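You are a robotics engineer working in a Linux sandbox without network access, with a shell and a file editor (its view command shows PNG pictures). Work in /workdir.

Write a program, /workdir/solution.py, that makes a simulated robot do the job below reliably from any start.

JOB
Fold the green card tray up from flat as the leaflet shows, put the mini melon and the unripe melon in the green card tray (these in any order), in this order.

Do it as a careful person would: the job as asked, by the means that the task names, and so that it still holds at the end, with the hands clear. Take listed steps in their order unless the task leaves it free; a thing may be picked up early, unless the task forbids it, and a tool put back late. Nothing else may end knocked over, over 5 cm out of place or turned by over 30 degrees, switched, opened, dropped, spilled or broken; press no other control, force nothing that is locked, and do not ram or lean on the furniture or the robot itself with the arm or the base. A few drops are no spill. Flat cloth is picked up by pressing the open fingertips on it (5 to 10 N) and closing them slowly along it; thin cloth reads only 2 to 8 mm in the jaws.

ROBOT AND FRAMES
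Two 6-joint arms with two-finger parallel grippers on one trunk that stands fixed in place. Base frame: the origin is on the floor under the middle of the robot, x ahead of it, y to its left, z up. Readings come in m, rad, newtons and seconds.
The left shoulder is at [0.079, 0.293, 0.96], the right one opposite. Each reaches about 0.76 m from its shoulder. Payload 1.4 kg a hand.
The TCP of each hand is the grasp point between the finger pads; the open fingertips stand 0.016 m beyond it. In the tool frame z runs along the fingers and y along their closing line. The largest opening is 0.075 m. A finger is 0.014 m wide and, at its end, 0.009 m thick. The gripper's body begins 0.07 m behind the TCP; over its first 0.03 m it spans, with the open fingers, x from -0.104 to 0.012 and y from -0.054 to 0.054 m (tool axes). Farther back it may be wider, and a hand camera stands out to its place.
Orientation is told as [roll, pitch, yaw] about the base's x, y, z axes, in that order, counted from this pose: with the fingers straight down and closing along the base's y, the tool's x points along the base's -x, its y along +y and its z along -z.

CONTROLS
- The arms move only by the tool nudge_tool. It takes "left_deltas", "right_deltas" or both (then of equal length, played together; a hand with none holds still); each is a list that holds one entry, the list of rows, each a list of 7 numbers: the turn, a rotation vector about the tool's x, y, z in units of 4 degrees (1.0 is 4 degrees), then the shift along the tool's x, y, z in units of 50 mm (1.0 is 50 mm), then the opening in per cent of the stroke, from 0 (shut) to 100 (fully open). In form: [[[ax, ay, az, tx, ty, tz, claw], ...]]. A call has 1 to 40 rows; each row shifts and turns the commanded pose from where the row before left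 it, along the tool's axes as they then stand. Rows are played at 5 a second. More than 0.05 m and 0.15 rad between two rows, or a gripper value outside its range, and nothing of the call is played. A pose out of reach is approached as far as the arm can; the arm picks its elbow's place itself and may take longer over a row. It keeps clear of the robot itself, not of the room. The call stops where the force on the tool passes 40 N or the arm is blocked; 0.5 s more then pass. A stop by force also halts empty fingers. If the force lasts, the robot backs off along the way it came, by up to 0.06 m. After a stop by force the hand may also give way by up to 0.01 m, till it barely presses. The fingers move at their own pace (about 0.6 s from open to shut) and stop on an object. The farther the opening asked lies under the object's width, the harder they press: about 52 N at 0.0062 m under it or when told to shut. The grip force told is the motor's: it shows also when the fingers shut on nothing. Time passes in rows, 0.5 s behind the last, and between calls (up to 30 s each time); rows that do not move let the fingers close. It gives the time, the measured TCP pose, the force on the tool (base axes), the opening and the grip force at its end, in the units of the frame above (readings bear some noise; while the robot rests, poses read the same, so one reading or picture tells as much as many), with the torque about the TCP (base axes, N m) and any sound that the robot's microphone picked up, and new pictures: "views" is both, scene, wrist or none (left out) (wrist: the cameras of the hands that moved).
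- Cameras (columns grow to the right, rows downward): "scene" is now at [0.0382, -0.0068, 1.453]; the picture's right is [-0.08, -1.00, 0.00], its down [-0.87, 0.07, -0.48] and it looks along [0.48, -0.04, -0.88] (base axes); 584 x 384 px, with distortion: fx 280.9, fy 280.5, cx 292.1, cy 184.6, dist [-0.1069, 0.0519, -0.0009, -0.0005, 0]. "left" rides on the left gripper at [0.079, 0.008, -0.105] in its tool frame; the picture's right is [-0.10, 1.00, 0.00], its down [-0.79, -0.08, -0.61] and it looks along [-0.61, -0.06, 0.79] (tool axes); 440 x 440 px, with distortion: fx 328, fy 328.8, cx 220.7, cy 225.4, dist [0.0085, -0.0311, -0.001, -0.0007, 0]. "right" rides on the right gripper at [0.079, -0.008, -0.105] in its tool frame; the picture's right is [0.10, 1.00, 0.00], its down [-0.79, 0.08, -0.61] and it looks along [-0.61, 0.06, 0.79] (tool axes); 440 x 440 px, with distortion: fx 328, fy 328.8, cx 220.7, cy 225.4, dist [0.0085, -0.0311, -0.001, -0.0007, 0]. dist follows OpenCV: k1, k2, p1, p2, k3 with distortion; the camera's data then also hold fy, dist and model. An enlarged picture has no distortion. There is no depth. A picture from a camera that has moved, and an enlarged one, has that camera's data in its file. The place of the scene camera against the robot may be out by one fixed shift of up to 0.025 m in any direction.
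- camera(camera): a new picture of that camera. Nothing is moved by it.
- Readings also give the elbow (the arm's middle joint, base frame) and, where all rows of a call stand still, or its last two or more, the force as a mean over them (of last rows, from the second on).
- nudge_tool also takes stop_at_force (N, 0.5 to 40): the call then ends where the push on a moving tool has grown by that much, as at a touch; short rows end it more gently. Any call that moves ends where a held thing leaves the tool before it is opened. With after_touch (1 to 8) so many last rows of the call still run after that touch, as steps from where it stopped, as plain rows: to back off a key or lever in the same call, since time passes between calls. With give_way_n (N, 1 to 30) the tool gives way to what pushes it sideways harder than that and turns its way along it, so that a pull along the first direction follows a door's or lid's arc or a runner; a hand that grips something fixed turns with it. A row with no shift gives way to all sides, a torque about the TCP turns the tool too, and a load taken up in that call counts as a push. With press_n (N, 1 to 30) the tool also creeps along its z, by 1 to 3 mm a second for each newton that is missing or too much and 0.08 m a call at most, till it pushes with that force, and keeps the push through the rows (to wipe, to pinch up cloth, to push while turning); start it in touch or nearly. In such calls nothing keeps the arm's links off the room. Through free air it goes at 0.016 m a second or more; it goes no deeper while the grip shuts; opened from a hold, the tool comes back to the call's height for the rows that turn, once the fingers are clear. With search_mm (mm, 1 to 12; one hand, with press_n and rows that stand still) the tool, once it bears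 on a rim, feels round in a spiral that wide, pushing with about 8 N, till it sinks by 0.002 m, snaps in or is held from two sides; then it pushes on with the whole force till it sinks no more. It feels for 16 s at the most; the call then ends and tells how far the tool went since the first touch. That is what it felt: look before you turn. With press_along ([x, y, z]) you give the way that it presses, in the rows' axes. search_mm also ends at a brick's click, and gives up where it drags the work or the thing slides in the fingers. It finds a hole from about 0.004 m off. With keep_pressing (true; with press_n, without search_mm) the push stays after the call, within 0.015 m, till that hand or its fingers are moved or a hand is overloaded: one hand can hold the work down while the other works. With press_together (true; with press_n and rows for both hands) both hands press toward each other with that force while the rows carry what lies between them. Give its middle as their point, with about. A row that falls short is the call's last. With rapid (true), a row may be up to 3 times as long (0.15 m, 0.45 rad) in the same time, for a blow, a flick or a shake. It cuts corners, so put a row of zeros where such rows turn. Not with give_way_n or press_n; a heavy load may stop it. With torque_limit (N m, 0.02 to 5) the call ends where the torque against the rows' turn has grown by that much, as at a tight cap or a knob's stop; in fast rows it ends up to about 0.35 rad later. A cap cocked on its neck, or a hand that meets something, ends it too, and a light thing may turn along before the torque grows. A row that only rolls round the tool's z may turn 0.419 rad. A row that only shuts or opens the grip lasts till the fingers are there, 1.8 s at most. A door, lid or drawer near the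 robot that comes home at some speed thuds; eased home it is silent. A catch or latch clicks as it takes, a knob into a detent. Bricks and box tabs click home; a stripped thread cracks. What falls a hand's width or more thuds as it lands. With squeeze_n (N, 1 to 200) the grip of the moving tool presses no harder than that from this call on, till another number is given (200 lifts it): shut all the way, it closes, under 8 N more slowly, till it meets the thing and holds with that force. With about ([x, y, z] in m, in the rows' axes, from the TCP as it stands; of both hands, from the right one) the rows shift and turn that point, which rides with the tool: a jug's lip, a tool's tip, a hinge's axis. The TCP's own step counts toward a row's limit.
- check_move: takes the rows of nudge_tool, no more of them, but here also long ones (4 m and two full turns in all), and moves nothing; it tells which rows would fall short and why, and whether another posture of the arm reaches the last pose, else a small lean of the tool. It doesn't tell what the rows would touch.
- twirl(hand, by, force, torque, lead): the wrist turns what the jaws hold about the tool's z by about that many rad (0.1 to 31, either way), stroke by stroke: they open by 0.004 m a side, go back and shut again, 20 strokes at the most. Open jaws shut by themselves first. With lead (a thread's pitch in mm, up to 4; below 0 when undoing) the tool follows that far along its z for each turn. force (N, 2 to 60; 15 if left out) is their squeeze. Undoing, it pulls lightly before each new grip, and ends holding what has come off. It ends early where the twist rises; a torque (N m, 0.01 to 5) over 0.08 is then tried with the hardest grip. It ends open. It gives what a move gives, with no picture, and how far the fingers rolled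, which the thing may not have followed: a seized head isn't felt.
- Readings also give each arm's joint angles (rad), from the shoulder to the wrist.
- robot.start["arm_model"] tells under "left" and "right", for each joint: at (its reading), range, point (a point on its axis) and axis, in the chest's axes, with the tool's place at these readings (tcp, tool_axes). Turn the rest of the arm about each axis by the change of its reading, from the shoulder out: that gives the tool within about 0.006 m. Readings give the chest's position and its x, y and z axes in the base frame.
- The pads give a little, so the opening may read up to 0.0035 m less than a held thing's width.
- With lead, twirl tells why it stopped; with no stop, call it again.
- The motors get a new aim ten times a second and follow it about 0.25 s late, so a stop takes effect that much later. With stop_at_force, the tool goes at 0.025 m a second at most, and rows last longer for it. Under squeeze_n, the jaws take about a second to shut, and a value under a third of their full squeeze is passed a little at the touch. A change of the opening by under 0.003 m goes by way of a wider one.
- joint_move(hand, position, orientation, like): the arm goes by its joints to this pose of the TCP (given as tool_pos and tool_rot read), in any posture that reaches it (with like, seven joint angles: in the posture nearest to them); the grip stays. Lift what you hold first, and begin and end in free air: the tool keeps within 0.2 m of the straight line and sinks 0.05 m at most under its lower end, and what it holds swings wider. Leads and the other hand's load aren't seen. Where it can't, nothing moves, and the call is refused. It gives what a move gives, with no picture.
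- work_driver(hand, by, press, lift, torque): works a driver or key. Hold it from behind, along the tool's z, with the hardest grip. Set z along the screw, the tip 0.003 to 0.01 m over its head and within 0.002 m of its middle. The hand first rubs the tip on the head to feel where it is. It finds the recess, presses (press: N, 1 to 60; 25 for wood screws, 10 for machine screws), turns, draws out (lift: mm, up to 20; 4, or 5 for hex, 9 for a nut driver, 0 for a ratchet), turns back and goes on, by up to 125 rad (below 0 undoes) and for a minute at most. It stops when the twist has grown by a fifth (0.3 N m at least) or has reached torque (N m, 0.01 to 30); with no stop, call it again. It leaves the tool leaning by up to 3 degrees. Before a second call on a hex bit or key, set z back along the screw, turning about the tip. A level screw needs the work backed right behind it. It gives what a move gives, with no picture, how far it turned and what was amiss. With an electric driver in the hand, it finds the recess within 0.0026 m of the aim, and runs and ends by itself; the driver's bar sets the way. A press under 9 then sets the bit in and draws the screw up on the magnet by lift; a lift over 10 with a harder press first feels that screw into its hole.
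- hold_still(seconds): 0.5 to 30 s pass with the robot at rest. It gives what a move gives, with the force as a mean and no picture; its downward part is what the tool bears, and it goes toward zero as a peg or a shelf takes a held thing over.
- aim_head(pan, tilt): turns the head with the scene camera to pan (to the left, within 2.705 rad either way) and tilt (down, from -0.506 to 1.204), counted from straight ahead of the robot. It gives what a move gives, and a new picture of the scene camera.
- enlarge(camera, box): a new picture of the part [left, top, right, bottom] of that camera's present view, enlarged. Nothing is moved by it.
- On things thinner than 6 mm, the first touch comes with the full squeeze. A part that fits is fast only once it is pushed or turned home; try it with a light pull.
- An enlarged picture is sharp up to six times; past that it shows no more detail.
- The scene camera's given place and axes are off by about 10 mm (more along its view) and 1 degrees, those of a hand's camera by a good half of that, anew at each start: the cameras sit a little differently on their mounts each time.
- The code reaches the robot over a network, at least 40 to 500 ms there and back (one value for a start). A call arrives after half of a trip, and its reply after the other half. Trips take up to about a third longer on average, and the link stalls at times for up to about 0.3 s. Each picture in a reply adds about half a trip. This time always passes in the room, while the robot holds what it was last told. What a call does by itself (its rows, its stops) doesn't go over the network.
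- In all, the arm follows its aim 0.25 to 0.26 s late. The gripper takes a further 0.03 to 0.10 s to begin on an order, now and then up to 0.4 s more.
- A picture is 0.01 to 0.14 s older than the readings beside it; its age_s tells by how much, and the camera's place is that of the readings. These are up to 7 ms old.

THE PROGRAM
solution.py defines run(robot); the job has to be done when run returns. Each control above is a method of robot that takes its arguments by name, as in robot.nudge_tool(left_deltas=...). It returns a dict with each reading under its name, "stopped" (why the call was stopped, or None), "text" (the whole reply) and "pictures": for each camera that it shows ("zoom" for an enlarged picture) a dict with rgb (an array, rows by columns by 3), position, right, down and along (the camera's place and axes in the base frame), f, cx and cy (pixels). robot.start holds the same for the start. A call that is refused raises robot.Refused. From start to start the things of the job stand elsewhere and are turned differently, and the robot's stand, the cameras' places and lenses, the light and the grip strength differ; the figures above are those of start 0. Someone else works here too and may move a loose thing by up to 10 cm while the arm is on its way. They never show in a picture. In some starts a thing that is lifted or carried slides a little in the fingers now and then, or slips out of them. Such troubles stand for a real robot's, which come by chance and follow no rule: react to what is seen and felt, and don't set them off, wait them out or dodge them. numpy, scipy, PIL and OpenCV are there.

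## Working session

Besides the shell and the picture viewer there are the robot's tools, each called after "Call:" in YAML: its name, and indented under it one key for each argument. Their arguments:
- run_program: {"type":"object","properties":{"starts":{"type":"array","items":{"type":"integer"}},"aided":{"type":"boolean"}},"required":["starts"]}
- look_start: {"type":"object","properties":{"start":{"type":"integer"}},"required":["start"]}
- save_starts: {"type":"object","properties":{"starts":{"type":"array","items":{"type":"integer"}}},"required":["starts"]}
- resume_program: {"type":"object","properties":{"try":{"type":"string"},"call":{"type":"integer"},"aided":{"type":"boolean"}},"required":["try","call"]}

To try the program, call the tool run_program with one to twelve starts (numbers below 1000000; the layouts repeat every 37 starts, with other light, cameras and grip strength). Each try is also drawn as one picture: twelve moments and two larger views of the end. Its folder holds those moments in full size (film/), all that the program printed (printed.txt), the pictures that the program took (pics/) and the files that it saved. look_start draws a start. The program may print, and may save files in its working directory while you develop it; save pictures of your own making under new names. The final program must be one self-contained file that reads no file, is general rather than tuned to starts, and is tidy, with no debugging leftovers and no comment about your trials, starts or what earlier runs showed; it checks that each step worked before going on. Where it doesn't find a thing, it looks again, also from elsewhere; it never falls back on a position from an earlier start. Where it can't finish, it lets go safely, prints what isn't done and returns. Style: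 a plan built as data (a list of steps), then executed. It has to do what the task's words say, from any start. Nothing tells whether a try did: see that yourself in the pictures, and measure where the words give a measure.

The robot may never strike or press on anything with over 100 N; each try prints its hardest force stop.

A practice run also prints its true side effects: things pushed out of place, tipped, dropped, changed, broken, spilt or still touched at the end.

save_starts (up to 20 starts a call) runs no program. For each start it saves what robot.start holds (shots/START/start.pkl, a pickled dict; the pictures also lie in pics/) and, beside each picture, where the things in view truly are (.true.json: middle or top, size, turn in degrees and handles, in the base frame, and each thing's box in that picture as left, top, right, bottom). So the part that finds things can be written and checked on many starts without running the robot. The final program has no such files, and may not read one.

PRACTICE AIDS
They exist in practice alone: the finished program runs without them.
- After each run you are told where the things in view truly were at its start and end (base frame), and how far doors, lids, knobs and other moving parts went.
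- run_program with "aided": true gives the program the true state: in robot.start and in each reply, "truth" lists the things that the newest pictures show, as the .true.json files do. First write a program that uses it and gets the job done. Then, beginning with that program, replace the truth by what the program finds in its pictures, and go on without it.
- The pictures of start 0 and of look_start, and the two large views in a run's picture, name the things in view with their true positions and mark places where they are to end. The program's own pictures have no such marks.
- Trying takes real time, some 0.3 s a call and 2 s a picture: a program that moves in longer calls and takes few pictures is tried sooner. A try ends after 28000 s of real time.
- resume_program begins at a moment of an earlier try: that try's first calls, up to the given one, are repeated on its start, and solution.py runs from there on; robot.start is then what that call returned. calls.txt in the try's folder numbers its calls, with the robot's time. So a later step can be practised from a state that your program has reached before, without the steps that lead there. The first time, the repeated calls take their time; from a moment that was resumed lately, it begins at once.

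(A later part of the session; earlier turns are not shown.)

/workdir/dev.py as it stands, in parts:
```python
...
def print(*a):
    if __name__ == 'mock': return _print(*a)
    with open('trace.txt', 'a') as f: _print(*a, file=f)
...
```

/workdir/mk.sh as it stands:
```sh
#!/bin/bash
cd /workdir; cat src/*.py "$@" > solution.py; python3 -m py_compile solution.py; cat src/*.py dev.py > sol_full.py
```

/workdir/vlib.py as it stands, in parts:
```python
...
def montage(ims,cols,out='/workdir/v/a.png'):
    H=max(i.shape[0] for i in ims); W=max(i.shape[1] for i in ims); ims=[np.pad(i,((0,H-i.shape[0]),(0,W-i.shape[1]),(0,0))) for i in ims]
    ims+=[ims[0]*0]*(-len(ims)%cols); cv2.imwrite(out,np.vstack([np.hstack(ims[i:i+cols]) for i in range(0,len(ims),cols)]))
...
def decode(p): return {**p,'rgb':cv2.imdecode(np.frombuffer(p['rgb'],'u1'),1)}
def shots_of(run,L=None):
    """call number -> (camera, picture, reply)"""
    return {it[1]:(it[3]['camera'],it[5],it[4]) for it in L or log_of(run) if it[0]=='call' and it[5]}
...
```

View /workdir/runs/056_start121/film.png

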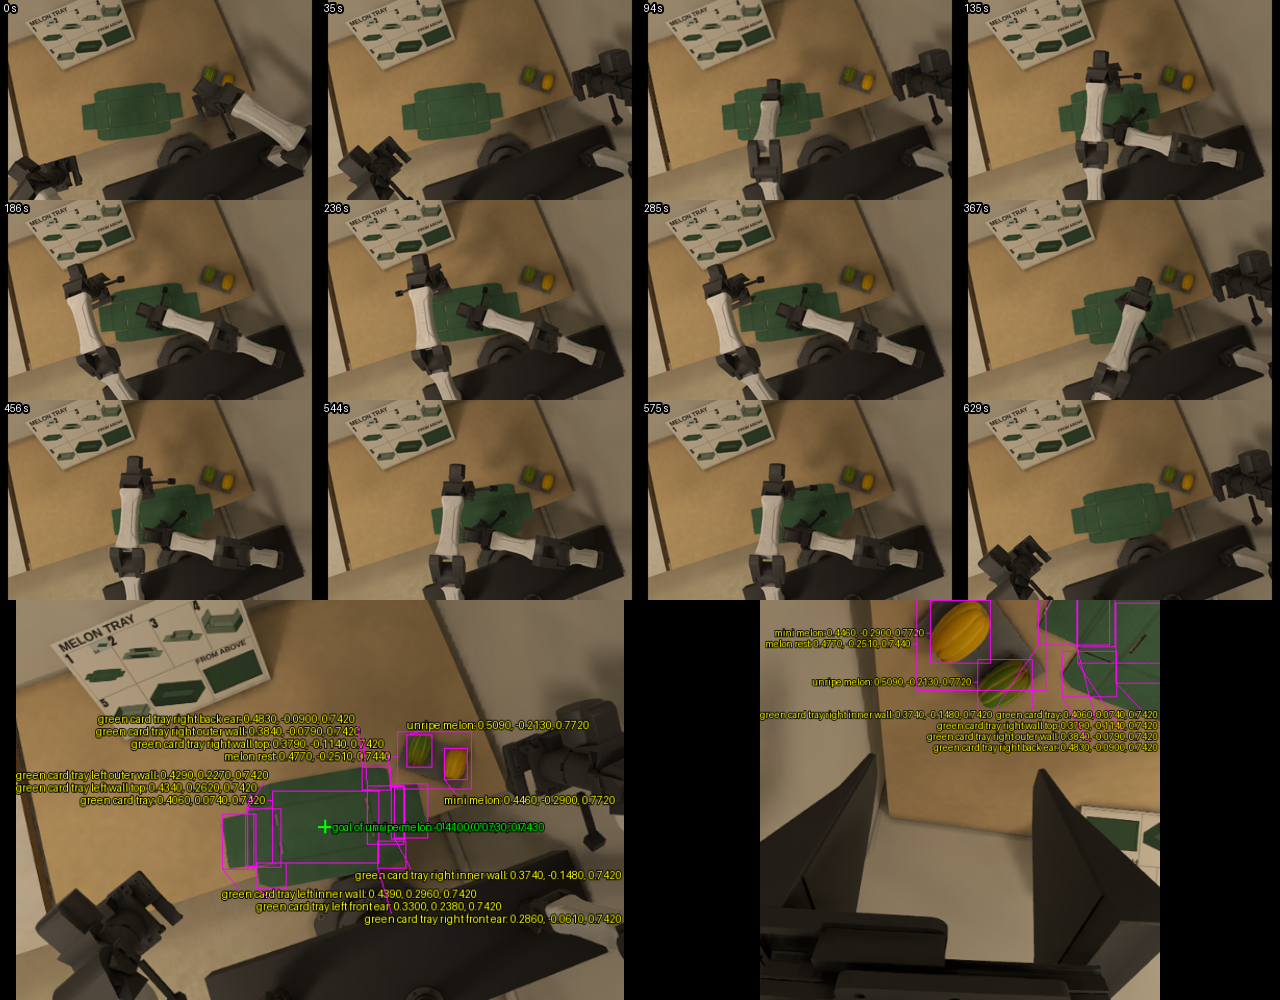

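```bash
cd /workdir; cat src/e_see.py
```

```text
# ------------------------------------------------------------------ seeing

GREEN, WARM = 0.11, 0.2  # log colour ratios, against grey, from which a pixel is card or else table and cut edge
AREA_OF_A_POINT = 8e-5  # so much green area counts like one point of border
MELONS = ("mini melon", "unripe melon")
MELON_HEIGHT = TABLE + 0.031
CUT_EDGES = {"wall": (1,), "ear": (0, 1, 2, 3), "outer": (0, 2), "strip": (0, 2), "inner": (0, 1, 2)}
CREASE_RANGES = {"wall": (0, 97, 4), "ear": (-44, 105, 4), "outer": (0, 71, 5), "inner": (-5, 126, 5)}  # at rest, but for a closed end


def colour_ratios(rgb):
    """Per pixel, in logarithms: green over red, red over blue, and brightness."""
    red, green, blue = np.moveaxis(np.log(cv2.GaussianBlur(rgb.astype(np.float32), (0, 0), 0.8) + 6), -1, 0)
    return np.dstack([green - red, red - blue, green])


def colour_cast(picture):
    """The ratios of grey in a camera: the robot, which is in every picture, is the least warm of what is not green."""
    ratios = colour_ratios(picture["rgb"]).reshape(-1, 3)
    ratios = ratios[ratios[:, 0] < 0]
    return np.median(ratios[ratios[:, 1] < np.percentile(ratios[:, 1], 25)], 0) * np.float32([1, 1, 0])


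def sample(image, pixels):
    """Values at a table of pixels; zero, which is grey, outside the picture."""
    return cv2.remap(image, np.clip(pixels, -9, 9999).astype(np.float32), None, cv2.INTER_LINEAR)


@dataclass
class View:
    """A picture without distortion and its camera, which may be off, by as much as the doubt, in a shift and a turn about the pivot.

    The error is what has been put right so far. The tints are greenness and warmth, with pale floor and paper counted as table.
    """
    ratios: np.ndarray
    f: float
    centre: np.ndarray
    position: np.ndarray
    R: np.ndarray
    pivot: np.ndarray
    doubt: np.ndarray
    error: np.ndarray = field(default_factory=lambda: np.zeros(6))
    joints: np.ndarray = None
    tints: np.ndarray = None
    robot: np.ndarray = None

    @classmethod
    def of(cls, picture, cast, doubt):
        rgb, f, centre = picture["rgb"], picture["f"], np.array([picture["cx"], picture["cy"]])
        lens = np.array([[f, 0, centre[0]], [0, picture.get("fy", f), centre[1]], [0, 0, 1]])
        plain = np.array([[f, 0, centre[0]], [0, f, centre[1]], [0, 0, 1]])
        ratios = cv2.undistort(colour_ratios(rgb) - cast, lens, np.array(picture.get("dist", np.zeros(5)), float), None, plain)
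        position, R = np.array(picture["position"]), np.column_stack([picture[way] for way in ("right", "down", "along")])
        return cls(ratios, f, centre, position, Rotation.from_matrix(R).as_matrix(), position, doubt)

    def moved(self, error):
        spin, pivot = turn(error[3:]), self.pivot + error[:3]
        return replace(self, position=pivot + spin @ (self.position - self.pivot), R=spin @ self.R, pivot=pivot, error=self.error + error)

    def with_robot(self, balls):
        """The view with the mask of the robot, which these balls fill, and its tints."""
        mask, ahead = np.zeros(self.ratios.shape[:2], np.uint8), (balls[:, :3] - self.position) @ self.R[:, 2] > balls[:, 3] + 0.02
        for pixel, scale, radius in zip(*self.project(balls[ahead, :3]), balls[ahead, 3]):
            cv2.circle(mask, pixel.astype(int).tolist(), int(radius * scale) + 2, 1, -1)
        greenness, warmth, brightness = np.moveaxis(self.ratios, -1, 0)
        card = np.append(brightness[(greenness > 2 * GREEN) & (warmth < WARM)], np.median(brightness))
        pale = (greenness < GREEN) & (brightness > np.percentile(card, 75) + 0.25) & (mask == 0)
        return replace(self, robot=mask > 0, tints=np.dstack([greenness, np.where(pale, np.maximum(warmth, 2 * WARM), warmth)]))

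    def project(self, points):
        """Pixels of points, and the pixels that a metre spans there."""
        local = (points - self.position) @ self.R
        scale = self.f / np.maximum(local[..., 2], 1e-3)
        return self.centre + local[..., :2] * each(scale), scale

    def rays(self, pixels):
        return np.concatenate([(pixels - self.centre) / self.f, np.ones_like(pixels[..., :1])], -1) @ self.R.T

    def outline(self, tray, names):
        """The part of the picture that these panels fill."""
        mask, panels = np.zeros(self.ratios.shape[:2], np.uint8), tray.panels()
        for hinge, rising, along, outline in map(panels.get, names):
            cv2.fillConvexPoly(mask, np.int32(self.project(hinge + outline @ [rising, along])[0].clip(-4000, 4000)), 1)
        return mask

    def card_map(self):
        """1 where the picture shows green card, -1 where it shows what lies behind it, 0 where something hides both."""
        greenness, warmth = np.moveaxis(self.tints, -1, 0)
        return np.float32((greenness > 2 * GREEN) & (warmth < WARM)) - ((greenness < 0) & (warmth > WARM))


class Card:
    """The panels as prisms, each in its own axes, and points along the rims of their faces."""
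    names = list(Tray(0, 0, 0).panels())

    def __init__(self):
        planes, cut, rims = [], [], []
        for index, (name, (*_, outline)) in enumerate(Tray(0, 0, 0).panels().items()):
            sides = list(zip(outline, np.roll(outline, -1, 0)))
            normals = [unit(np.array([b[1] - a[1], a[0] - b[0], 0])) for a, b in sides]
            planes.append([[*n, n[:2] @ a] for n, (a, _) in zip(normals, sides)] + [[0, 0, s, CARD / 2] for s in (1, -1, 1)][:7 - len(sides)])
            cut.append([k in CUT_EDGES.get(name[0], ()) for k in range(7)])
            for (a, b), s in product(sides, SIDES):
                count = int(np.ceil(length(b - a) / 0.006))
                rims += [[index, *a + (b - a) * (k + 0.5) / count, s * CARD / 2, *unit(b - a), 0] for k in range(count)]
        self.planes, self.cut, rims = np.array(planes), np.array(cut), np.array(rims)
        self.panel, self.point, self.tangent = rims[:, 0].astype(int), rims[:, 1:4], rims[:, 4:]

    @staticmethod
    def frames(tray):
        hinge, rising, along = (np.array(column) for column in list(zip(*tray.panels().values()))[:3])
        return hinge, np.stack([rising, along, np.cross(rising, along)], -1)

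    def place(self, frames, chosen):
        hinge, R = (values[self.panel[chosen]] for values in frames)
        return hinge + (R @ each(self.point[chosen]))[..., 0], (R @ each(self.tangent[chosen]))[..., 0]

    def cast(self, frames, origin, rays):
        """For each ray the panel that it meets first (else -1), and whether it meets green there."""
        hinge, R = frames
        normals = self.planes[..., :3] @ np.swapaxes(R, 1, 2)
        slope = (rays @ normals.reshape(-1, 3).T).reshape(len(rays), -1, 7) + 1e-12
        reach = (self.planes[..., 3] + dot(normals, (hinge - origin)[:, None])) / slope
        entering = np.where(slope < 0, reach, 0)
        enter, leave = entering.max(-1), np.where(slope > 0, reach, np.inf).min(-1)
        first, ray = np.where(enter < leave, enter, np.inf).argmin(1), np.arange(len(rays))
        met = (enter < leave)[ray, first]
        return np.where(met, first, -1), met & ~self.cut[first, entering[ray, first].argmax(-1)]

    def borders(self, tray, view, panels=None):
        """The rim points at which the view should show green give way to table or cut edge: (index, pixel, normal, scale)."""
        frames = self.frames(tray)
        chosen = np.flatnonzero(np.isin(self.panel, [self.names.index(name) for name in panels or self.names]))
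        points, tangents = self.place(frames, chosen)
        pixels, scale = view.project(points)
        along = view.project(points + tangents * 0.001)[0] - pixels
        normals = unit(along[:, ::-1] * [1, -1] + 1e-9)
        shown = (pixels > 3).all(1) & (pixels < np.array(view.ratios.shape[1::-1]) - 3).all(1) & (length(along) > 0.0003 * scale)
        chosen, pixels, normals, scale = (values[shown] for values in (chosen, pixels, normals, scale))
        if not len(chosen):
            return chosen, pixels, normals, scale
        probe, own = normals * each(np.maximum(0.0014 * scale, 2.0)), self.panel[chosen]
        (behind, green_behind), (ahead, green_ahead) = (self.cast(frames, view.position, view.rays(pixels + s * probe)) for s in SIDES)
        facing = dot(frames[1][own, :, 2], view.position - frames[0][own]) * self.point[chosen, 2] > 0
        border = (green_behind != green_ahead) & ((behind == own) | (ahead == own)) & (facing | (np.where(green_behind, behind, ahead) != own))
        return tuple(values[border] for values in (chosen, pixels, normals * each(np.where(green_behind, 1, -1)), scale))


MODEL = Card()


def border_offsets(view, pixels, normals, scale, reach):
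    """How far out from each point the picture's nearest such border lies (else infinite), and whether the spot is hidden."""
    if not len(pixels):
        return np.zeros(0), np.zeros(0, bool)
    count = int(reach * np.median(scale)) + 5
    offsets = np.arange(-count, count + 1)
    greenness, warmth = np.moveaxis(sample(view.tints, pixels[:, None] + each(offsets) * normals[:, None]), -1, 0)
    card, brown = (greenness > 1.5 * GREEN) & (warmth < 1.5 * WARM), (greenness < GREEN) & (warmth > WARM)
    before, after = greenness[:, 3:-4] - GREEN, greenness[:, 4:-3] - GREEN
    found = (before > 0) & (after <= 0) & (card[:, :-7] | card[:, 2:-5]) & (brown[:, 7:] | brown[:, 5:-2])
    where = np.where(found, offsets[3:-4] + before / np.maximum(before - after, 1e-6), np.inf) / each(scale)
    hidden = ~(card | brown)[:, [count - 4, count + 4]].all(1)
    return where[np.arange(len(where)), np.abs(where).argmin(1)], hidden


def agreement(tray, views, panels=None, tolerance=0.002):
    """The length of border, in points, that the views bear out, and that they should."""
    borne, due = 0.0, 0.0
    for view in views:
        offsets, hidden = border_offsets(view, *MODEL.borders(tray, view, panels)[1:], 3 * tolerance)
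        fits = np.exp(-0.5 * (offsets / tolerance) ** 2)
        borne, due = borne + fits.sum(), due + np.maximum(fits, ~hidden).sum()
    return borne, due


def refine(tray, doubt, views, errors, reaches):
    """Fits the tray's place and creases and the cameras' errors to the borders; doubt tells how far each may be off."""
    prior = np.concatenate([tray.numbers(), np.zeros(6 * len(views))])
    doubt = np.concatenate([doubt, *(view.doubt for view in views)])
    x, size = np.concatenate([tray.numbers(), *errors]), len(tray.numbers())

    def state(x):
        return Tray.of(x[:size]), [view.moved(error) for view, error in zip(views, x[size:].reshape(-1, 6))]

    def misfits(x, matches):
        tray, views = state(x)
        frames = MODEL.frames(tray)
        return np.concatenate([dot(view.project(MODEL.place(frames, chosen)[0])[0] - target, normals)
                               for view, (chosen, target, normals) in zip(views, matches)])

    for reach in reaches:
        now, matches = state(x), []
        for view in now[1]:
            chosen, pixels, normals, scale = MODEL.borders(now[0], view)
            offsets, _ = border_offsets(view, pixels, normals, scale, reach)
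            chosen, pixels, normals, scale, offsets = (v[np.isfinite(offsets)] for v in (chosen, pixels, normals, scale, offsets))
            matches.append((chosen, pixels + normals * each(offsets * scale), normals / each(scale)))
        misfit = misfits(x, matches)
        slopes = np.column_stack([(misfits(x + 1e-5 * way, matches) - misfit) / 1e-5 for way in np.eye(len(x))])
        step = np.zeros(len(x))
        for _ in range(4):
            weight = 1 / (1 + ((misfit + slopes @ step) / (reach / 4)) ** 2) ** 2 / max(reach / 2, 0.0015) ** 2
            knowledge = slopes.T @ (slopes * each(weight)) + np.diag(doubt ** -2.0)
            step = np.linalg.solve(knowledge, (prior - x) / doubt ** 2 - slopes.T @ (weight * misfit))
        x = x + step
    return Tray.of(x[:size]), x[size:].reshape(-1, 6)


FINGER_POINT = np.array([0.006, 0.001, 0.015])  # the point of a finger as its camera sees it, from the middle of its pad's plane


def mount_error(views, pose):
    """How far a hand's camera sits from its given place, in tool axes, told by its open fingertips: these are
    dark and grey in all of its views. The pose is that of the last view."""
    greenness, warmth, brightness = np.moveaxis(np.max([view.ratios for view in views], 0), -1, 0)
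    tips = pose.p + np.array([(FINGER_POINT + [0, pose.opening / 2, 0]) * [1, s, 1] for s in SIDES]) @ pose.R.T
    view, seen = views[-1], []
    for column, row in view.project(tips)[0].round().astype(int):
        window = np.s_[row - 45:row + 80, column - 45:column + 45]
        dark = (greenness[window] < 2 * GREEN) & (warmth[window] < 1.5 * WARM) & (brightness[window] < np.percentile(brightness[window][-15:], 25) + 0.5)
        _, labels = cv2.connectedComponents(cv2.morphologyEx(np.uint8(dark), cv2.MORPH_OPEN, np.ones((3, 3))))
        finger = labels == np.bincount(labels[-1], labels[-1] > 0).argmax()
        top = finger.any(1).argmax()
        if not (0 < top < 90 and 7 < finger[top + 12].sum() < 24):
            return np.zeros(3)
        seen.append([column - 45 + np.nonzero(finger[top:top + 3])[1].mean(), row - 45 + top - 0.5])
    rays = unit(view.rays(np.array(seen)))
    across = np.eye(3) - rays[:, :, None] * rays[:, None, :]
    position = np.linalg.solve(across.sum(0), (across @ each(tips)).sum(0))[:, 0]
    return (position - view.position) @ pose.R


def best_placing(points, weights, maps, guess, spread):
    """Where on the table (x, y, yaw) a set of weighted points gathers most from the (view, map) pairs, and how much."""
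    best, step = np.array(guess, float), np.array([0.02, 0.02, 0.12])
    for counts in (np.ceil(spread / step), (3, 3, 3), (3, 3, 3)):
        xs, ys, yaws = (middle + size * np.arange(-count, count + 1) for middle, size, count in zip(best, step, counts))
        shifts = np.array([(x, y, TABLE) for x, y in product(xs, ys)])
        scores = np.array([sum(sample(image, view.project(shifts[:, None] + points @ turn(UP * yaw).T)[0]) @ weights
                               for view, image in maps) for yaw in yaws])
        yaw, shift = np.unravel_index(scores.argmax(), scores.shape)
        best, step = np.array([*shifts[shift, :2], yaws[yaw]]), step / 3
    return best, scores.max()


def locate_tray(tray, views, spread):
    """The tray's rough place, from its green against the table all round it."""
    frames = Card.frames(Tray(0, 0, 0, tray.angles))
    grid = np.array([(u, v, TABLE) for u in np.arange(-0.3, 0.31, 0.02) for v in np.arange(-0.18, 0.19, 0.02)])
    covered = MODEL.cast(frames, UP * 100, grid - UP * 100)[0] >= 0
    far = length(grid[:, None] - grid[covered]).min(1)
    points, weights = grid[far < 0.045] - UP * TABLE, np.where(covered, 1.0, -0.6)[far < 0.045]
    place, _ = best_placing(points, weights, [(view, view.card_map()) for view in views], (tray.x, tray.y, tray.yaw), spread)
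    return Tray(*place, tray.angles)


def first_error(tray, view, spread):
    """The level shift and turn of a view's camera that bring the tray roughly to where the picture shows it."""
    shown = locate_tray(tray, [view], spread)
    spin = UP * (tray.yaw - shown.yaw)
    return np.array([*tray.at(0, 0) + turn(spin) @ (view.pivot - shown.at(0, 0)) - view.pivot, *spin])


def scan_creases(tray, creases, views):
    """The angles of a crease, or of a flap's two, that the views bear out best by borders and by green area;
    where they tell nothing, the angles stay."""
    kind, end = creases[0][:2]
    panels = {"wall": [creases[0], ("ear", -1, end), ("ear", 1, end)], "ear": creases}.get(kind, [("outer", end), ("strip", end), ("inner", end)])
    others, hidden = [name for name in MODEL.names if name not in panels], [("ear", end, side) for side in SIDES if kind == "outer"]
    gains = [view.card_map() * (1 - view.outline(tray, others)) / np.float32(AREA_OF_A_POINT * view.project(tray.at(0, 0, WALL))[1] ** 2) for view in views]
    now = np.array([tray.angles[crease] for crease in creases])

    def merit(angles):
        folded = tray.folded(dict(zip(creases, angles)))
        borne, due = agreement(folded, views, panels + hidden, 0.003)
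        area = sum(np.vdot(gain, view.outline(folded, panels)) for gain, view in zip(gains, views))
        return borne - 0.4 * due + area - 3 * np.abs(angles - now).mean()

    options = np.radians([*product(*(np.arange(*CREASE_RANGES[crease[0]]) for crease in creases)), *[(90, 180)] * (kind == "outer")])
    return tray.folded(dict(zip(creases, max([now, *options], key=merit))))


@dataclass
class Sighting:
    """The tray, the views as they were fitted to it, and for each the length of border that it bears out and that it should."""
    tray: Tray
    views: list
    borne: np.ndarray
    due: np.ndarray

    @property
    def share(self):
        return self.borne.sum() / max(self.due.sum(), 40)

    @property
    def merit(self):
        return (self.borne - 0.4 * self.due).sum()

    @property
    def sure(self):
        return self.share > 0.7 and (self.borne > 0.55 * self.due - 8).all()


def fit_tray(tray, creases, views, errors):
    """Fits the tray to the views, beginning with these errors of theirs; the creases named may be anywhere in their range."""
    def doubt(free):
        return np.array([0.015, 0.015, 0.08] + [0.2 if crease in free else 0.03 for crease in CREASES])

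    def moved(errors):
        return [view.moved(error) for view, error in zip(views, errors)]

    groups = [[crease, ("inner", crease[1])] if crease[0] == "outer" else [crease] for crease in creases if crease[0] != "inner"]
    reaches = (0.018, 0.014, 0.01, 0.007, 0.005)
    fitted, found = refine(tray, doubt(()), views, errors, reaches)
    for _ in range(3):
        before = fitted.numbers()
        for group in groups:
            fitted = scan_creases(fitted, group, moved(found))
        if np.abs(fitted.numbers() - before).max() < 0.1:
            break
        fitted, found = refine(replace(tray, angles=fitted.angles), doubt(creases), views, errors, reaches)
    fitted, found = refine(fitted, doubt(creases), views, found, (0.006, 0.004, 0.003))
    return Sighting(fitted, moved(found), *np.transpose([agreement(fitted, [view]) for view in moved(found)]))


def find_leaflet(views):
    """The leaflet: paper and green drawings, with neither just beside or below them."""
    grid = np.array(list(product(np.arange(-0.255, 0.26, 0.03), np.arange(-0.045, 0.33, 0.03))))
    inside = (np.abs(grid[:, 0]) < 0.21) & (grid[:, 1] > 0)
    points = np.column_stack([np.where(grid[:, 1] > 0, 0.588, 1) * grid[:, 1], grid[:, 0], 0.809 * np.maximum(grid[:, 1], 0)])
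    maps = []
    for view in views:
        greenness, warmth, brightness = np.moveaxis(view.ratios, -1, 0)
        table = (greenness < 0) & (warmth > 1.5 * WARM)
        paper = (warmth < WARM / 2) & (brightness > np.median(brightness[table]) - 0.1)
        drawn = cv2.dilate(np.uint8((greenness > GREEN) & (cv2.blur(np.float32(paper), (31, 31)) > 0.15)), np.ones((5, 5))) > 0
        maps.append((view, np.float32(np.where(drawn, 1.5, 0.5 * paper * ~view.robot - table))))
    (x, y, yaw), _ = best_placing(points, np.where(inside, 1.0, -1.0), maps, (0.55, 0.1, 0), (0.35, 0.55, 1.6))
    return Leaflet(np.array([x, y, TABLE]), heading(yaw))


def find_table(views, tray):
    """The outline of the table top as far as it is known: all between the patches that most views show in its warm colour,
    and what lies under the flat tray behind the straight front edge."""
    grid, votes = np.stack(np.meshgrid(np.arange(0.05, 0.9, 0.005), np.arange(-0.5, 0.6, 0.005), [TABLE]), -1)[:, :, 0], 0
    for view in views:
        pixels = view.project(grid)[0]
        warmth, shown = sample(view.ratios[..., 1], pixels), sample(np.float32(~view.robot), pixels) > 0.99
        usual = np.median(np.append(warmth[shown & (warmth > 1.5 * WARM)], 2 * WARM))
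        votes = votes + shown * np.sign(0.3 * usual - np.abs(warmth - usual))
    seen = np.vstack([grid[cv2.morphologyEx(np.uint8(votes > 1), cv2.MORPH_OPEN, np.ones((5, 5))) > 0], tray.at(0, 0)])
    inward = max(heading(np.radians(np.arange(-60, 61, 2))), key=lambda way: ((seen @ way < (seen @ way).min() + 0.012) & (seen[:, 0] > 0.27)).sum())
    card = MODEL.place(MODEL.frames(tray), slice(None))[0]
    return cv2.convexHull(np.float32([*seen, *card[card @ inward > (seen @ inward).min()]])[:, :2].copy())


def fruit_map(view):
    greenness, warmth, _ = np.moveaxis(view.ratios, -1, 0)
    return cv2.morphologyEx(np.float32(greenness + warmth > 0.75), cv2.MORPH_OPEN, np.ones((3, 3)))


def unripe_map(view, fruit):
    """The part of the fruit that is the unripe melon: all that its green patches span, for its stripes and ends are yellow."""
    size = 2 * int(0.15 * np.sqrt(fruit.sum())) + 1
    green = (cv2.blur((view.ratios[..., 0] + 0.08) * fruit, (size, size)) > 0) & (fruit > 0)
    count, blobs = cv2.connectedComponents(np.uint8(fruit))
    spanned = np.zeros(fruit.shape, np.uint8)
    for blob in (blobs == label for label in range(1, count)):
        if green[blob].mean() > 0.08:
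            hull = cv2.fillConvexPoly(np.zeros_like(spanned), cv2.convexHull(cv2.findNonZero(np.uint8(green & blob))), 1)
            spanned |= blob if hull[blob].mean() > 0.8 else hull
    return spanned > 0


def find_melons(view):
    """The melons that a view shows, by name, each with the share of its outline that is seen."""
    fruit = fruit_map(view)
    green = unripe_map(view, fruit)
    blind = np.pad(view.robot[6:-6, 6:-6], 6, constant_values=True)
    found = {}
    for name, kind, glow in zip(MELONS, (~green, green), (0.0, -1.2)):
        outlines, _ = cv2.findContours(np.uint8(kind & (fruit > 0)), cv2.RETR_EXTERNAL, cv2.CHAIN_APPROX_NONE)
        hidden = blind | (cv2.dilate(fruit * ~kind, np.ones((5, 5))) > 0)
        rims = [outline[~hidden[outline[:, 0, 1], outline[:, 0, 0]], 0] for outline in sorted(outlines, key=cv2.contourArea)[-3:]]
        sights = [fit_melon(view, rim, glow) for rim in rims if len(rim) > 16]
        if sights := [(melon, share) for melon, share in sights if share > 0.45 and (np.abs(melon.centre - [0.55, 0, MELON_HEIGHT]) < [0.5, 0.7, 0.045]).all()]:
            found[name] = max(sights, key=lambda sight: sight[1] * view.project(sight[0].centre)[1])
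    return found


def fit_melon(view, rim, glow):
    """The lying melon whose outline runs through the rim's pixels; by its colour it looks about glow pixels larger than it is."""
    middle, radius = cv2.minEnclosingCircle(np.float32(rim))
    distance = 0.034 * view.f / radius
    rays = unit(view.rays(rim[::len(rim) // 100 + 1].astype(float)))
    height_doubt = 0.002 + np.hypot(view.doubt[2], view.doubt[3] * distance)

    def misfits(x):
        balls = Melon(x[:3], x[3]).balls(9)
        return (length(np.cross(balls[:, :3] - view.position, rays[:, None])) - balls[:, 3]).min(1) * view.f / distance - x[4]

    def costs(x):
        noise = 0.5 + 0.001 * view.f / distance
        robust = np.arctan(misfits(x) / noise) * np.sqrt(40 / len(rays))
        return [*robust, (x[2] - MELON_HEIGHT) / height_doubt, (x[4] - glow) / np.hypot(0.6, 0.025 * radius)]

    centre = view.position + unit(view.rays(np.array(middle))) * distance
    best = min((least_squares(costs, [*centre, yaw, glow], x_scale=[0.01, 0.01, 0.01, 0.5, 1], max_nfev=30) for yaw in (0, 1, 2)),
               key=lambda fit: fit.cost)
    scale = view.project(best.x[:3])[1]
    return Melon(best.x[:3], best.x[3]), (np.abs(misfits(best.x)) < 1 + 0.002 * scale).mean() * min(len(rim) / (6 * MELON_WIDE * scale), 1)


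class Play:
    """How far a hand truly is from its readings (shift and turn), learnt as if its joints and its base were each a little off."""
    scatter = np.repeat([0.003, 0.014], 3)

    def __init__(self, arm):
        self.arm, self.knowledge, self.evidence = arm, np.diag(np.repeat([0.01, 0.04, 0.007], 3) ** -2.0), np.zeros(9)

    def slopes(self, q):
        pose, points, directions = chain(self.arm, q)
        return np.hstack([np.hstack([np.cross(directions, pose.p - points), directions]).T, np.eye(6, 3)])

    def error(self, q):
        return self.slopes(q) @ np.linalg.solve(self.knowledge, self.evidence)

    def doubt(self, q):
        return np.hypot(self.scatter, np.sqrt(np.diag(self.slopes(q) @ np.linalg.solve(self.knowledge, self.slopes(q).T))))

    def learn(self, q, error):
        weighted = self.slopes(q).T / self.scatter ** 2
        self.knowledge, self.evidence = self.knowledge + weighted @ self.slopes(q), self.evidence + weighted @ error


class Eyes:
    """The cameras, and what has been learnt of their errors."""

    def __init__(self, rig):
        self.rig, pictures = rig, rig.robot.start["pictures"]
        self.casts = {camera: colour_cast(picture) for camera, picture in pictures.items()}
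        self.mounts, self.plays = dict.fromkeys(ARMS, np.zeros(3)), {arm: Play(arm) for arm in ARMS}
        self.scene_error, self.scene_doubt = np.zeros(6), np.full(6, 0.02)
        self.whole_scene = View.of(pictures["scene"], self.casts["scene"], self.scene_doubt)

    def scene(self, around=None):
        """The scene camera's view, enlarged round some points if they are given."""
        if around is None:
            picture = self.rig.call("camera", camera="scene")["pictures"]["scene"]
        else:
            pixels, scale = self.whole_scene.moved(self.scene_error).project(around)
            margin, size = 0.04 * scale.max(), np.array(self.whole_scene.ratios.shape[1::-1])
            box = [*np.clip(pixels.min(0) - margin, 0, size - 60), *np.clip(pixels.max(0) + margin, 60, size)]
            picture = self.rig.call("enlarge", camera="scene", box=[int(side) for side in box])["pictures"]["zoom"]
        return View.of(picture, self.casts["scene"], self.scene_doubt).moved(self.scene_error).with_robot(self.rig.all_balls())

    def hand(self, arm):
        """A hand's view, whose errors count about the TCP."""
        picture, play = self.rig.call("camera", camera=arm)["pictures"][arm], self.plays[arm]
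        pose, q = self.rig.pose(arm), self.rig.joints(arm)
        view = View.of(picture, self.casts[arm], play.doubt(q))
        view = replace(view, position=view.position + pose.R @ self.mounts[arm], pivot=pose.p, joints=q)
        return view.with_robot(self.rig.all_balls()).moved(play.error(q))

    def hand_error(self, arm):
        """How far a hand truly is from where it reads."""
        return self.plays[arm].error(self.rig.joints(arm))[:3]

    def learn_mount(self, arm, views, poses):
        """Learns how a hand's camera sits from its first views, taken with open jaws at these poses; gives them, set right."""
        self.mounts[arm] = mount_error(views, poses[-1])
        return [replace(view, position=view.position + pose.R @ self.mounts[arm]) for view, pose in zip(views, poses)]

    def learn_play(self, arms, seen):
        for arm, view, borne, due in zip(arms, seen.views[1:], seen.borne[1:], seen.due[1:]):
            if borne > 0.75 * max(due, 70):
                self.plays[arm].learn(view.joints, view.error)

    def calibrate(self, arms, hands):
        """Finds the flat tray, if it can, and learns from these hands' views of it how far the scene camera is off."""
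        tray = locate_tray(PLACE_FOR_ENDS, [self.scene(), *hands], (0.3, 0.4, np.pi / 2))
        views = [self.scene(tray.corners()), *hands]
        seen = fit_tray(tray, (), views, [first_error(tray, view, (0.06, 0.06, 0.12)) for view in views])
        if seen.share < 0.5:
            return None
        self.scene_error, self.scene_doubt = seen.views[0].error, np.repeat([0.001, 0.002], 3)
        self.learn_play(arms, seen)
        return seen

    def sight(self, tray, arms, creases, search):
        """Looks at the tray with the scene camera and these hands; if it isn't there, or if told so, all round that place.
        A second look doubts every crease that may have changed."""
        hands, sightings = [self.hand(arm) for arm in arms], []
        for wide in (search, True):
            guess = locate_tray(tray, [self.scene(), *hands], (0.14, 0.14, 0.7)) if wide else tray
            errors = [first_error(guess, view, (0.02, 0.02, 0.1)) if sightings else np.zeros(6) for view in hands]
            doubted = list(dict.fromkeys([*creases, *(tray.loose_creases() if sightings else ())]))
            sightings.append(fit_tray(guess, doubted, [self.scene(guess.corners()), *hands], [np.zeros(6), *errors]))
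            if sightings[-1].sure:
                break
        seen = max(sightings, key=lambda seen: seen.merit)
        self.learn_play(arms, seen)
        return seen
```

```bash
cd /workdir; cat t17.py; cat dev.py; grep -o "mounts {[^}]*}" runs/05[456]_start*/trace.txt | sed 's/runs.//; s/.trace.txt:mounts//; s/\.0//g'
```

```text
"""replay logged pictures through the real Eyes: t17.py RUN_startN ... ; prints looks that end off the truth"""
import os; os.environ['OMP_NUM_THREADS']=os.environ['OPENBLAS_NUM_THREADS']='1'
from vlib import *
cv2.setNumThreads(1)
class FakeRobot: pass
class FakeRig(Rig):
    def __init__(s,L):
        st=next(it for it in L if it[0]=='start'); s.casts=st[2]; s.calls={it[1]:it for it in L if it[0]=='call'}
        s.robot=FakeRobot(); N=s.N
        s.robot.start=start(N) if os.path.exists(f'/workdir/shots/{N}/start.pkl') else None
        if s.robot.start is None:
            first=lambda c: decode(next(it for it in L if it[0]=='call' and it[2]=='camera' and it[3]['camera']==c)[5])
            s.robot.start={**st[1],'pictures':{c:first(c) for c in('scene','left','right')}}
        s.reply=st[1]; s.span=[]
    def call(s,control,camera,**k):
        want=[n for n in s.span if s.calls[n][2]==control and s.calls[n][3]['camera']==camera] or [n for n in s.span if s.calls[n][3].get('camera')==camera]
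        n=want[-1] if control=='enlarge' or camera=='scene' else want[0]
        s.reply={**s.calls[n][4],'pictures':{'zoom' if control=='enlarge' else camera:decode(s.calls[n][5])}}; return s.reply
def replay(run,each_look=None):
    L=log_of(run); FakeRig.N=int(run.split('start')[1]); rig=FakeRig(L); eyes=Eyes(rig); eyes.casts=rig.casts; out=[]
    last=next(it for it in L if it[0]=='calibrate')[1]; pics=[n for n in range(1,last+1) if rig.calls[n][5]]
    arms=[];hands=[]
    for arm in ARMS:
        V=[];P=[]
        for n in pics:
            if rig.calls[n][3]['camera']==arm: rig.span=[n]; V.append(eyes.hand(arm)); P.append(rig.pose(arm))
        for v in eyes.learn_mount(arm,V[-3:],P[-3:]): arms.append(arm); hands.append(v)
    rig.span=pics; seen=eyes.calibrate(arms,hands)
    out.append(f'{run} survey {fmt(seen.tray)} {seen.share:.2f}'); prev=seen.tray
    looks=[it for it in L if it[0]=='sight']; bad=0; bias=None
    for it in looks:
        _,first,last,guess,arms,creases,search,serr,mounts,got,errs,share,true=it
        rig.span=[n for n in range(first,last+1) if rig.calls[n][5]]
        g=Tray.of(guess); s=eyes.sight(g,arms,creases,search)
        if each_look: each_look(it,s)
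        T=Tray.of(got if true is None else true); d=np.degrees(s.tray.numbers()-T.numbers())[3:]
        if np.abs(d).max()>6 or s.share<.65: bad+=1; out.append(f"   {first} {creases[:1]} s{s.share:.2f} {off(s.tray,T)} | {fmt(T)[18:]}")
    out.append(f'   {bad} of {len(looks)}'); return out
if __name__=='__main__':
    from multiprocessing import Pool
    for out in Pool(2).imap(replay,sys.argv[1:]): print('\n'.join(out),flush=True)
import pickle, time
np.set_printoptions(precision=3, suppress=True, linewidth=170)
_print = print
def print(*a):
    if __name__ == 'mock': return _print(*a)
    with open('trace.txt', 'a') as f: _print(*a, file=f)
def truth_of(reply): return {t['name'].replace('green card tray ', ''): t for t in reply.get('truth', [])}
def tray_from_truth(T, old=None):
    if 'green card tray' in T:
        t = T['green card tray']; y = np.radians(t['yaw'])
        if old is not None: y = old.yaw + (y - old.yaw + np.pi/2) % np.pi - np.pi/2
        else: y = y if np.sin(y) < 0 else y - np.pi
        tray = Tray(t['centre'][0], t['centre'][1], y)
    else: tray = Tray(old.x, old.y, old.yaw)
    if old is not None: tray.angles = dict(old.angles)
    tops = {}
    for n, t in T.items():
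        if 'pivot' not in t: continue
        u, v, _ = tray.local(np.array(t['pivot'])); e, s, a = int(np.sign(u)), int(np.sign(v)), np.radians(t['now'])
        if 'ear' in n: tray.angles['ear', e, s] = a
        elif 'outer' in n: tray.angles['outer', e] = a
        elif 'top' in n or 'inner' in n: tops.setdefault(e, []).append(a)
        else: tray.angles['wall', s] = a
        if 'top' in n: TOPS[e] = f'(t{t["now"]:.0f})'
    for e, a in tops.items(): tray.angles['inner', e] = 2*np.mean(a)
    return tray
def leaflet_from_truth(t):
    y = np.radians(t['yaw']); back = heading(y + np.pi/2); c = np.array([*t['centre'][:2], TABLE])
    if back @ c < 0: back = -back
    return Leaflet(c - back*0.0965, back)
def fmt(tray):
    A = {k: int(round(np.degrees(a))) for k, a in tray.angles.items()}
    return (f"({tray.x:.3f},{tray.y:.3f},{np.degrees(tray.yaw):.0f}) W{A['wall',-1]},{A['wall',1]} " +
            ' '.join(f"[{e:+d} E{A['ear',e,-1]},{A['ear',e,1]} O{A['outer',e]} I{A['inner',e]}{TOPS.get(e,'')}]" for e in SIDES if any(abs(a) > 1 for k, a in A.items() if k[0] != 'wall' and k[1] == e)))
TOPS = {}
CALLS = [0]; PICS = [0]; TRUE = {'tray': None, 'things': {}}; OVERRIDE = False
def keep(*item):
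    if __name__ != 'mock':
        with open(f'log{CALLS[0]//250:02}.pkl', 'ab') as f: pickle.dump(item, f)
_call = Rig.call
def call(self, control, **k):
    CALLS[0] += 1
    t0 = self.reply['clock']; r = _call(self, control, **k)
    rows = max([len(v[0]) for n, v in k.items() if n.endswith('_deltas')], default=0)
    if rows and not r['stopped'] and r['clock'] - t0 < rows*.2 + .45: print(f"   SHORT call {CALLS[0]} {r['clock']-t0:.1f}s for {rows} rows")
    picture = None
    if control in ('camera', 'enlarge'):
        PICS[0] += 1; picture = dict(next(iter(r['pictures'].values())) if control == 'x' else r['pictures']['zoom' if control == 'enlarge' else k['camera']])
        picture['rgb'] = cv2.imencode('.png', picture['rgb'])[1].tobytes()
        if T := truth_of(r):
            TRUE['things'].update(T)
            if TRUE['tray'] or 'green card tray' in T: TRUE['tray'] = tray_from_truth(T, TRUE['tray'])
    keep('call', CALLS[0], control, k, {n: v for n, v in r.items() if n not in ('pictures', 'arm_model', 'text') and (picture or n != 'truth')}, picture)
    if r['heard']: print('   HEARD', r['heard'])
    if r['stopped']: print(f'   STOP #{CALLS[0]}', r['stopped'][:90])
    return r
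Rig.call = call
def off(a, b):
    d = np.degrees(a.numbers() - b.numbers()); names = ['W-', 'W+', 'E--', 'E-+', 'E+-', 'E++', 'O-', 'O+', 'I-', 'I+']
    return f"{a.distance_to(b)*1e3:.0f}mm " + ' '.join(f'{n}{x:+.0f}' for n, x in zip(names, d[3:]) if abs(x) > (8 if n[0] == 'I' else 3.5))
class DevEyes(Eyes):
    def scene(self, around=None):
        self.taken.append(Eyes.scene(self, around)); return self.taken[-1]
    def hand(self, arm):
        self.taken.append(Eyes.hand(self, arm)); return self.taken[-1]
    def calibrate(self, arms, hands):
        seen = Eyes.calibrate(self, arms, hands); true = TRUE['tray']
        if seen: print('survey', fmt(seen.tray), f'share {seen.share:.2f}', true and off(seen.tray, true), 'scene', (seen.views[0].error*1e3).round(), 'mounts', {a[0]: (m*1e3).round().tolist() for a, m in self.mounts.items()})
        keep('calibrate', CALLS[0], self.scene_error)
        return seen
    def sight(self, tray, arms, creases, search):
        self.taken = []; first = CALLS[0] + 1; before = [self.hand_error(a) for a in arms]
        seen = Eyes.sight(self, tray, arms, creases, search); true = TRUE['tray']
        keep('sight', first, CALLS[0], tray.numbers(), arms, creases, search, self.scene_error, self.mounts, seen.tray.numbers(), [v.error for v in seen.views], seen.share, true and true.numbers())
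        self.remark = f"s{seen.share:.2f}{'W' * (len(self.taken) > len(arms) + 1)} d{((seen.views[1].error[:3] - before[0])*1e3).round()}"
        if true: self.remark += ' off ' + off(seen.tray, true)
        return seen
class DevJob(Job):
    def __init__(self, robot):
        Job.__init__(self, robot); self.eyes = DevEyes(self.rig); self.eyes.taken = []
        keep('start', {**{k: v for k, v in robot.start.items() if k != 'pictures'}}, self.eyes.casts)
        if T := truth_of(robot.start): TRUE['things'].update(T); TRUE['tray'] = tray_from_truth(T) if 'green card tray' in T else None
    def survey(self):
        Job.survey(self); T = TRUE['things']
        print('leaflet', self.leaflet.foot[:2], round(np.degrees(np.arctan2(*self.leaflet.back[1::-1]))), 'leaflet' in T and (leaflet_from_truth(T['leaflet']).foot - self.leaflet.foot)[:2])
    def note_melons(self, views):
        seen = Job.note_melons(self, views); T = TRUE['things']; keep('melons', CALLS[0], len(views), {n: (self.melons[n].centre, self.melons[n].yaw) for n in seen})
        print('   melons', *(f"{n[0]} {self.melons[n].centre}" + (f" off {((self.melons[n].centre - T[n]['centre'])*1e3).round()} {(np.degrees(self.melons[n].yaw) - T[n]['yaw'] + 90) % 180 - 90:.0f}" if n in T else '') for n in sorted(seen)))
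        return seen
    def begin(self, step): print(f"== #{CALLS[0]} {self.rig.reply['clock']:.0f}s {step.name}")
    def look(self, arms, creases=(), search=False):
        try: return Job.look(self, arms, creases, search)
        finally: print(f"   {'SEE' if creases or search else 'aim'} {arms[0][0]}", fmt(self.tray) if creases or search else '', getattr(self.eyes, 'remark', ''))
    def drag(self, goal):
        print(f'== #{CALLS[0]} drag to', fmt(goal)[:19]); Job.drag(self, goal)
    def look_closely(self, name, *a):
        d = Job.look_closely(self, name, *a); T = TRUE['things']; m = self.melons[name]
        print('   close', (d*1e3).round(), name in T and f"off {((m.centre - T[name]['centre'])*1e3).round()} {(np.degrees(m.yaw) - T[name]['yaw'] + 90) % 180 - 90:.0f}")
        return d
    def note(self, tag, arm):
        rig, tray = self.rig, self.tray
        f = np.array(rig.reply[arm + '_wrist_force']); p = rig.pose(arm)
        s = f"   {tag} {arm[0]} {(tray.local(p.tip)*1e3).round()} F{np.array([f@tray.way(1,0), f@tray.way(0,1), f[2]]).round()} w{p.opening*1e3:.1f}"
        if TRUE['tray'] and __name__ != 'mock' and tag.split()[0] in ('pushed', 'pinched', 'lifted', 'pressed'): rig.call('camera', camera=arm); s += ' ' + (fmt(TRUE['tray']) if tag[:3] not in ('pin', 'pre') else ' '.join(f"O{TRUE['tray'].degrees('outer', e):.1f} I{TRUE['tray'].degrees('inner', e):.1f}{TOPS.get(e)}" for e in [int(np.sign(tray.local(p.tip)[0]))]))
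        print(s)
    def get_set(self, step):
        p = Job.get_set(self, step); T = self.tray; R = p.R
        print(f"   hold {(T.local(self.rig.pose(self.holder).tip)[:2]*1e3).round()} posture {p.arm[0]} at {(T.local(p.path[0].point + p.shift)*1e3).round()} z({R[:,2]@T.way(1,0):.2f},{R[:,2]@T.way(0,1):.2f}) x{np.degrees(np.arctan2(R[:,0]@T.way(0,1),R[:,0]@T.way(1,0))):.0f}")
        return p
    def plan_at(self, name, makers, arms, like=None):
        p = Job.plan_at(self, name, makers, arms, like); m = self.melons[name]
        if p:
            d = (m.centre - self.eyes.hand_error(p.arm) - p.path[0].point)[:2]
            print(f"   {makers[0].func.__name__[6:]} {p.arm[0]} {getattr(p.path[-1], 'offset', [0]*3)[2]*1e3:.0f}/{length(d)*1e3:.0f} tilt {np.degrees(np.arccos(-p.R[2,2])):.0f} slope {np.degrees(np.arcsin(abs(p.R[2,1]))):.0f} cam {p.R[2,0]:.1f} skew {np.degrees(np.arcsin(abs(p.R[:,1]@heading(m.yaw)))):.0f}")
        return p
JOB = DevJob
054_start39 {'l': [-7, 4, 10], 'r': [4, 0, -2]}
054_start46 {'l': [1, -5, 3], 'r': [5, -9, -11]}
054_start47 {'l': [-8, 1, 4], 'r': [2, 2, 1]}
054_start59 {'l': [-5, 7, 6], 'r': [6, -6, -1]}
054_start64 {'l': [-1, -3, 5], 'r': [-1, 3, 1]}
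054_start69 {'l': [-6, 1, 0], 'r': [-11, -1, 6]}
054_start72 {'l': [2, 1, 7], 'r': [4, 2, 2]}
054_start74 {'l': [3, 1, 5], 'r': [-7, 0, 8]}
054_start75 {'l': [-5, -4, -6], 'r': [-3, 1, -2]}
054_start79 {'l': [-9, 6, 4], 'r': [-5, 1, 5]}
054_start80 {'l': [-10, -2, 11], 'r': [-6, -3, 5]}
054_start88 {'l': [3, -0, -4], 'r': [-0, -0, -4]}
055_start45 {'l': [-6, 1, 4], 'r': [-3, 0, 2]}
055_start47 {'l': [-8, 1, 4], 'r': [2, 3, 2]}
055_start56 {'l': [7, -2, 5], 'r': [2, -3, 1]}
055_start62 {'l': [-2, 1, 1], 'r': [7, 2, 1]}
055_start63 {'l': [1, 8, 5], 'r': [-0, 0, -2]}
055_start69 {'l': [-7, 1, -0], 'r': [-11, -1, 6]}
055_start75 {'l': [-5, -4, -6], 'r': [-3, 1, -1]}
055_start80 {'l': [-9, -3, 11], 'r': [-6, -4, 5]}
056_start114 {'l': [-3, 2, 9], 'r': [-9, -5, -2]}
056_start117 {'l': [4, 4, -6], 'r': [-6, 4, 2]}
056_start121 {'l': [0, 0, 0], 'r': [-7, 2, 3]}
056_start122 {'l': [-6, 3, 0], 'r': [-9, -2, 5]}
056_start123 {'l': [-3, 5, -4], 'r': [4, 3, 2]}
056_start124 {'l': [-9, -2, -3], 'r': [2, 6, 2]}
056_start125 {'l': [4, 2, -6], 'r': [7, -5, -6]}
056_start128 {'l': [-2, -1, 3], 'r': [-7, 1, 5]}
056_start131 {'l': [4, -7, -1], 'r': [-6, 1, 11]}
056_start137 {'l': [-1, 4, 13], 'r': [3, 3, 4]}
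056_start139 {'l': [1, -2, 1], 'r': [-1, 1, -3]}
056_start146 {'l': [-2, -1, 1], 'r': [4, 3, 0]}
```

```bash
cd /workdir; ./mk.sh dev.py; cat vlib.py | head -50; cat > t50.py <<'E'
from vlib import *
import sys
run=sys.argv[1]; S=shots_of(run); print(list(S)[:10])
ns=[n for n in S if S[n][0]==sys.argv[2]][:3]
ims=[decode(S[n][1])['rgb'][...,::-1] for n in ns]
ims.append(np.max(ims,0))
montage([cv2.resize(np.clip(i*1.0,0,255).astype(np.uint8),None,fx=1.4,fy=1.4) for i in ims],2)
E
python3 t50.py 056_start121 left
```

```text
import sys, glob, json, pickle, time, types
src=''.join(open(f).read() for f in sorted(glob.glob('/workdir/src/*.py')))+open('/workdir/dev.py').read()
G={'__name__':'mock'}; sys.modules['mock']=types.ModuleType('mock'); exec(compile(src,'all.py','exec'),G); open('/workdir/all.py','w').write(src)
globals().update({k:v for k,v in G.items() if not k.startswith('__') and k!='print'})
def load(path):
    j=json.load(open(path[:-4]+'.json')); j['rgb']=cv2.imread(path)[...,::-1].copy(); return j
def things(n): return {t['name'].replace('green card tray ',''):t for c in('scene','left','right') for t in json.load(open(f'/workdir/shots/{n}/pics/000_{c}.true.json'))['things']}
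def start(n): return pickle.load(open(f'/workdir/shots/{n}/start.pkl','rb'))
def picture_of(view):
    g=view.ratios[...,2]; r=g-view.ratios[...,0]; b=r-view.ratios[...,1]
    return np.clip(np.exp(np.dstack([b,g,r]))-6,0,255).astype('u1')
def overlay(view,tray,scale=1,text=''):
    im=cv2.resize(picture_of(view),None,fx=scale,fy=scale)
    ch,px,nr,sc=MODEL.borders(tray,view); off,hid=border_offsets(view,px,nr,sc,.006)
    for p,o,h in zip(px,off,hid):
        c=(0,255,255) if abs(o)<.0015 else (255,128,0) if h else (0,0,255)
        cv2.circle(im,tuple((((p+.5)*scale-.5)*8).astype(int)),10,c,-1,cv2.LINE_AA,3)
    cv2.putText(im,text,(4,16),0,.5,(255,255,255),1); return im
def montage(ims,cols,out='/workdir/v/a.png'):
    H=max(i.shape[0] for i in ims); W=max(i.shape[1] for i in ims); ims=[np.pad(i,((0,H-i.shape[0]),(0,W-i.shape[1]),(0,0))) for i in ims]
    ims+=[ims[0]*0]*(-len(ims)%cols); cv2.imwrite(out,np.vstack([np.hstack(ims[i:i+cols]) for i in range(0,len(ims),cols)]))
def pose_of(r,arm): return Pose(np.array(r[arm+'_tool_pos']),Rotation.from_euler('xyz',r[arm+'_tool_rot']).as_matrix()@TOOL_DOWN,r[arm+'_gripper_width'])
def log_of(run):
    L=[]
    for p in sorted(glob.glob(f'/workdir/runs/{run}/log*.pkl')):
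        f=open(p,'rb')
        while True:
            try: L.append(pickle.load(f))
            except Exception: break
    return L
def decode(p): return {**p,'rgb':cv2.imdecode(np.frombuffer(p['rgb'],'u1'),1)}
def shots_of(run,L=None):
    """call number -> (camera, picture, reply)"""
    return {it[1]:(it[3]['camera'],it[5],it[4]) for it in L or log_of(run) if it[0]=='call' and it[5]}
def show(run,ns,cols=4,scale=1):
    S=shots_of(run); ims=[]
    for n in ns:
        im=cv2.resize(decode(S[n][1])['rgb'][...,::-1],None,fx=scale,fy=scale,interpolation=cv2.INTER_AREA).copy(); cv2.putText(im,f'{n} {S[n][0]}',(4,16),0,.5,(255,255,255),1); ims.append(im)
    return ims
def balls_of(r): return np.vstack([arm_balls(a,np.delete(r[a+'_joint angles'],2),r[a+'_gripper_width']) for a in ARMS])
def scene_view(n):
    st=start(n); T=things(n); true=tray_from_truth(T); pic=st['pictures']['scene']; v=View.of(pic,colour_cast(pic),np.full(6,.02)).with_robot(balls_of(st))
    _,e=refine(true,np.full(13,1e-5),[v],[first_error(true,v,(.06,.06,.1))],[.03,.02,.012,.008,.005,.003]); return v.moved(e[0])
[8, 10, 12, 15, 17, 19, 21, 22, 23, 25]
```

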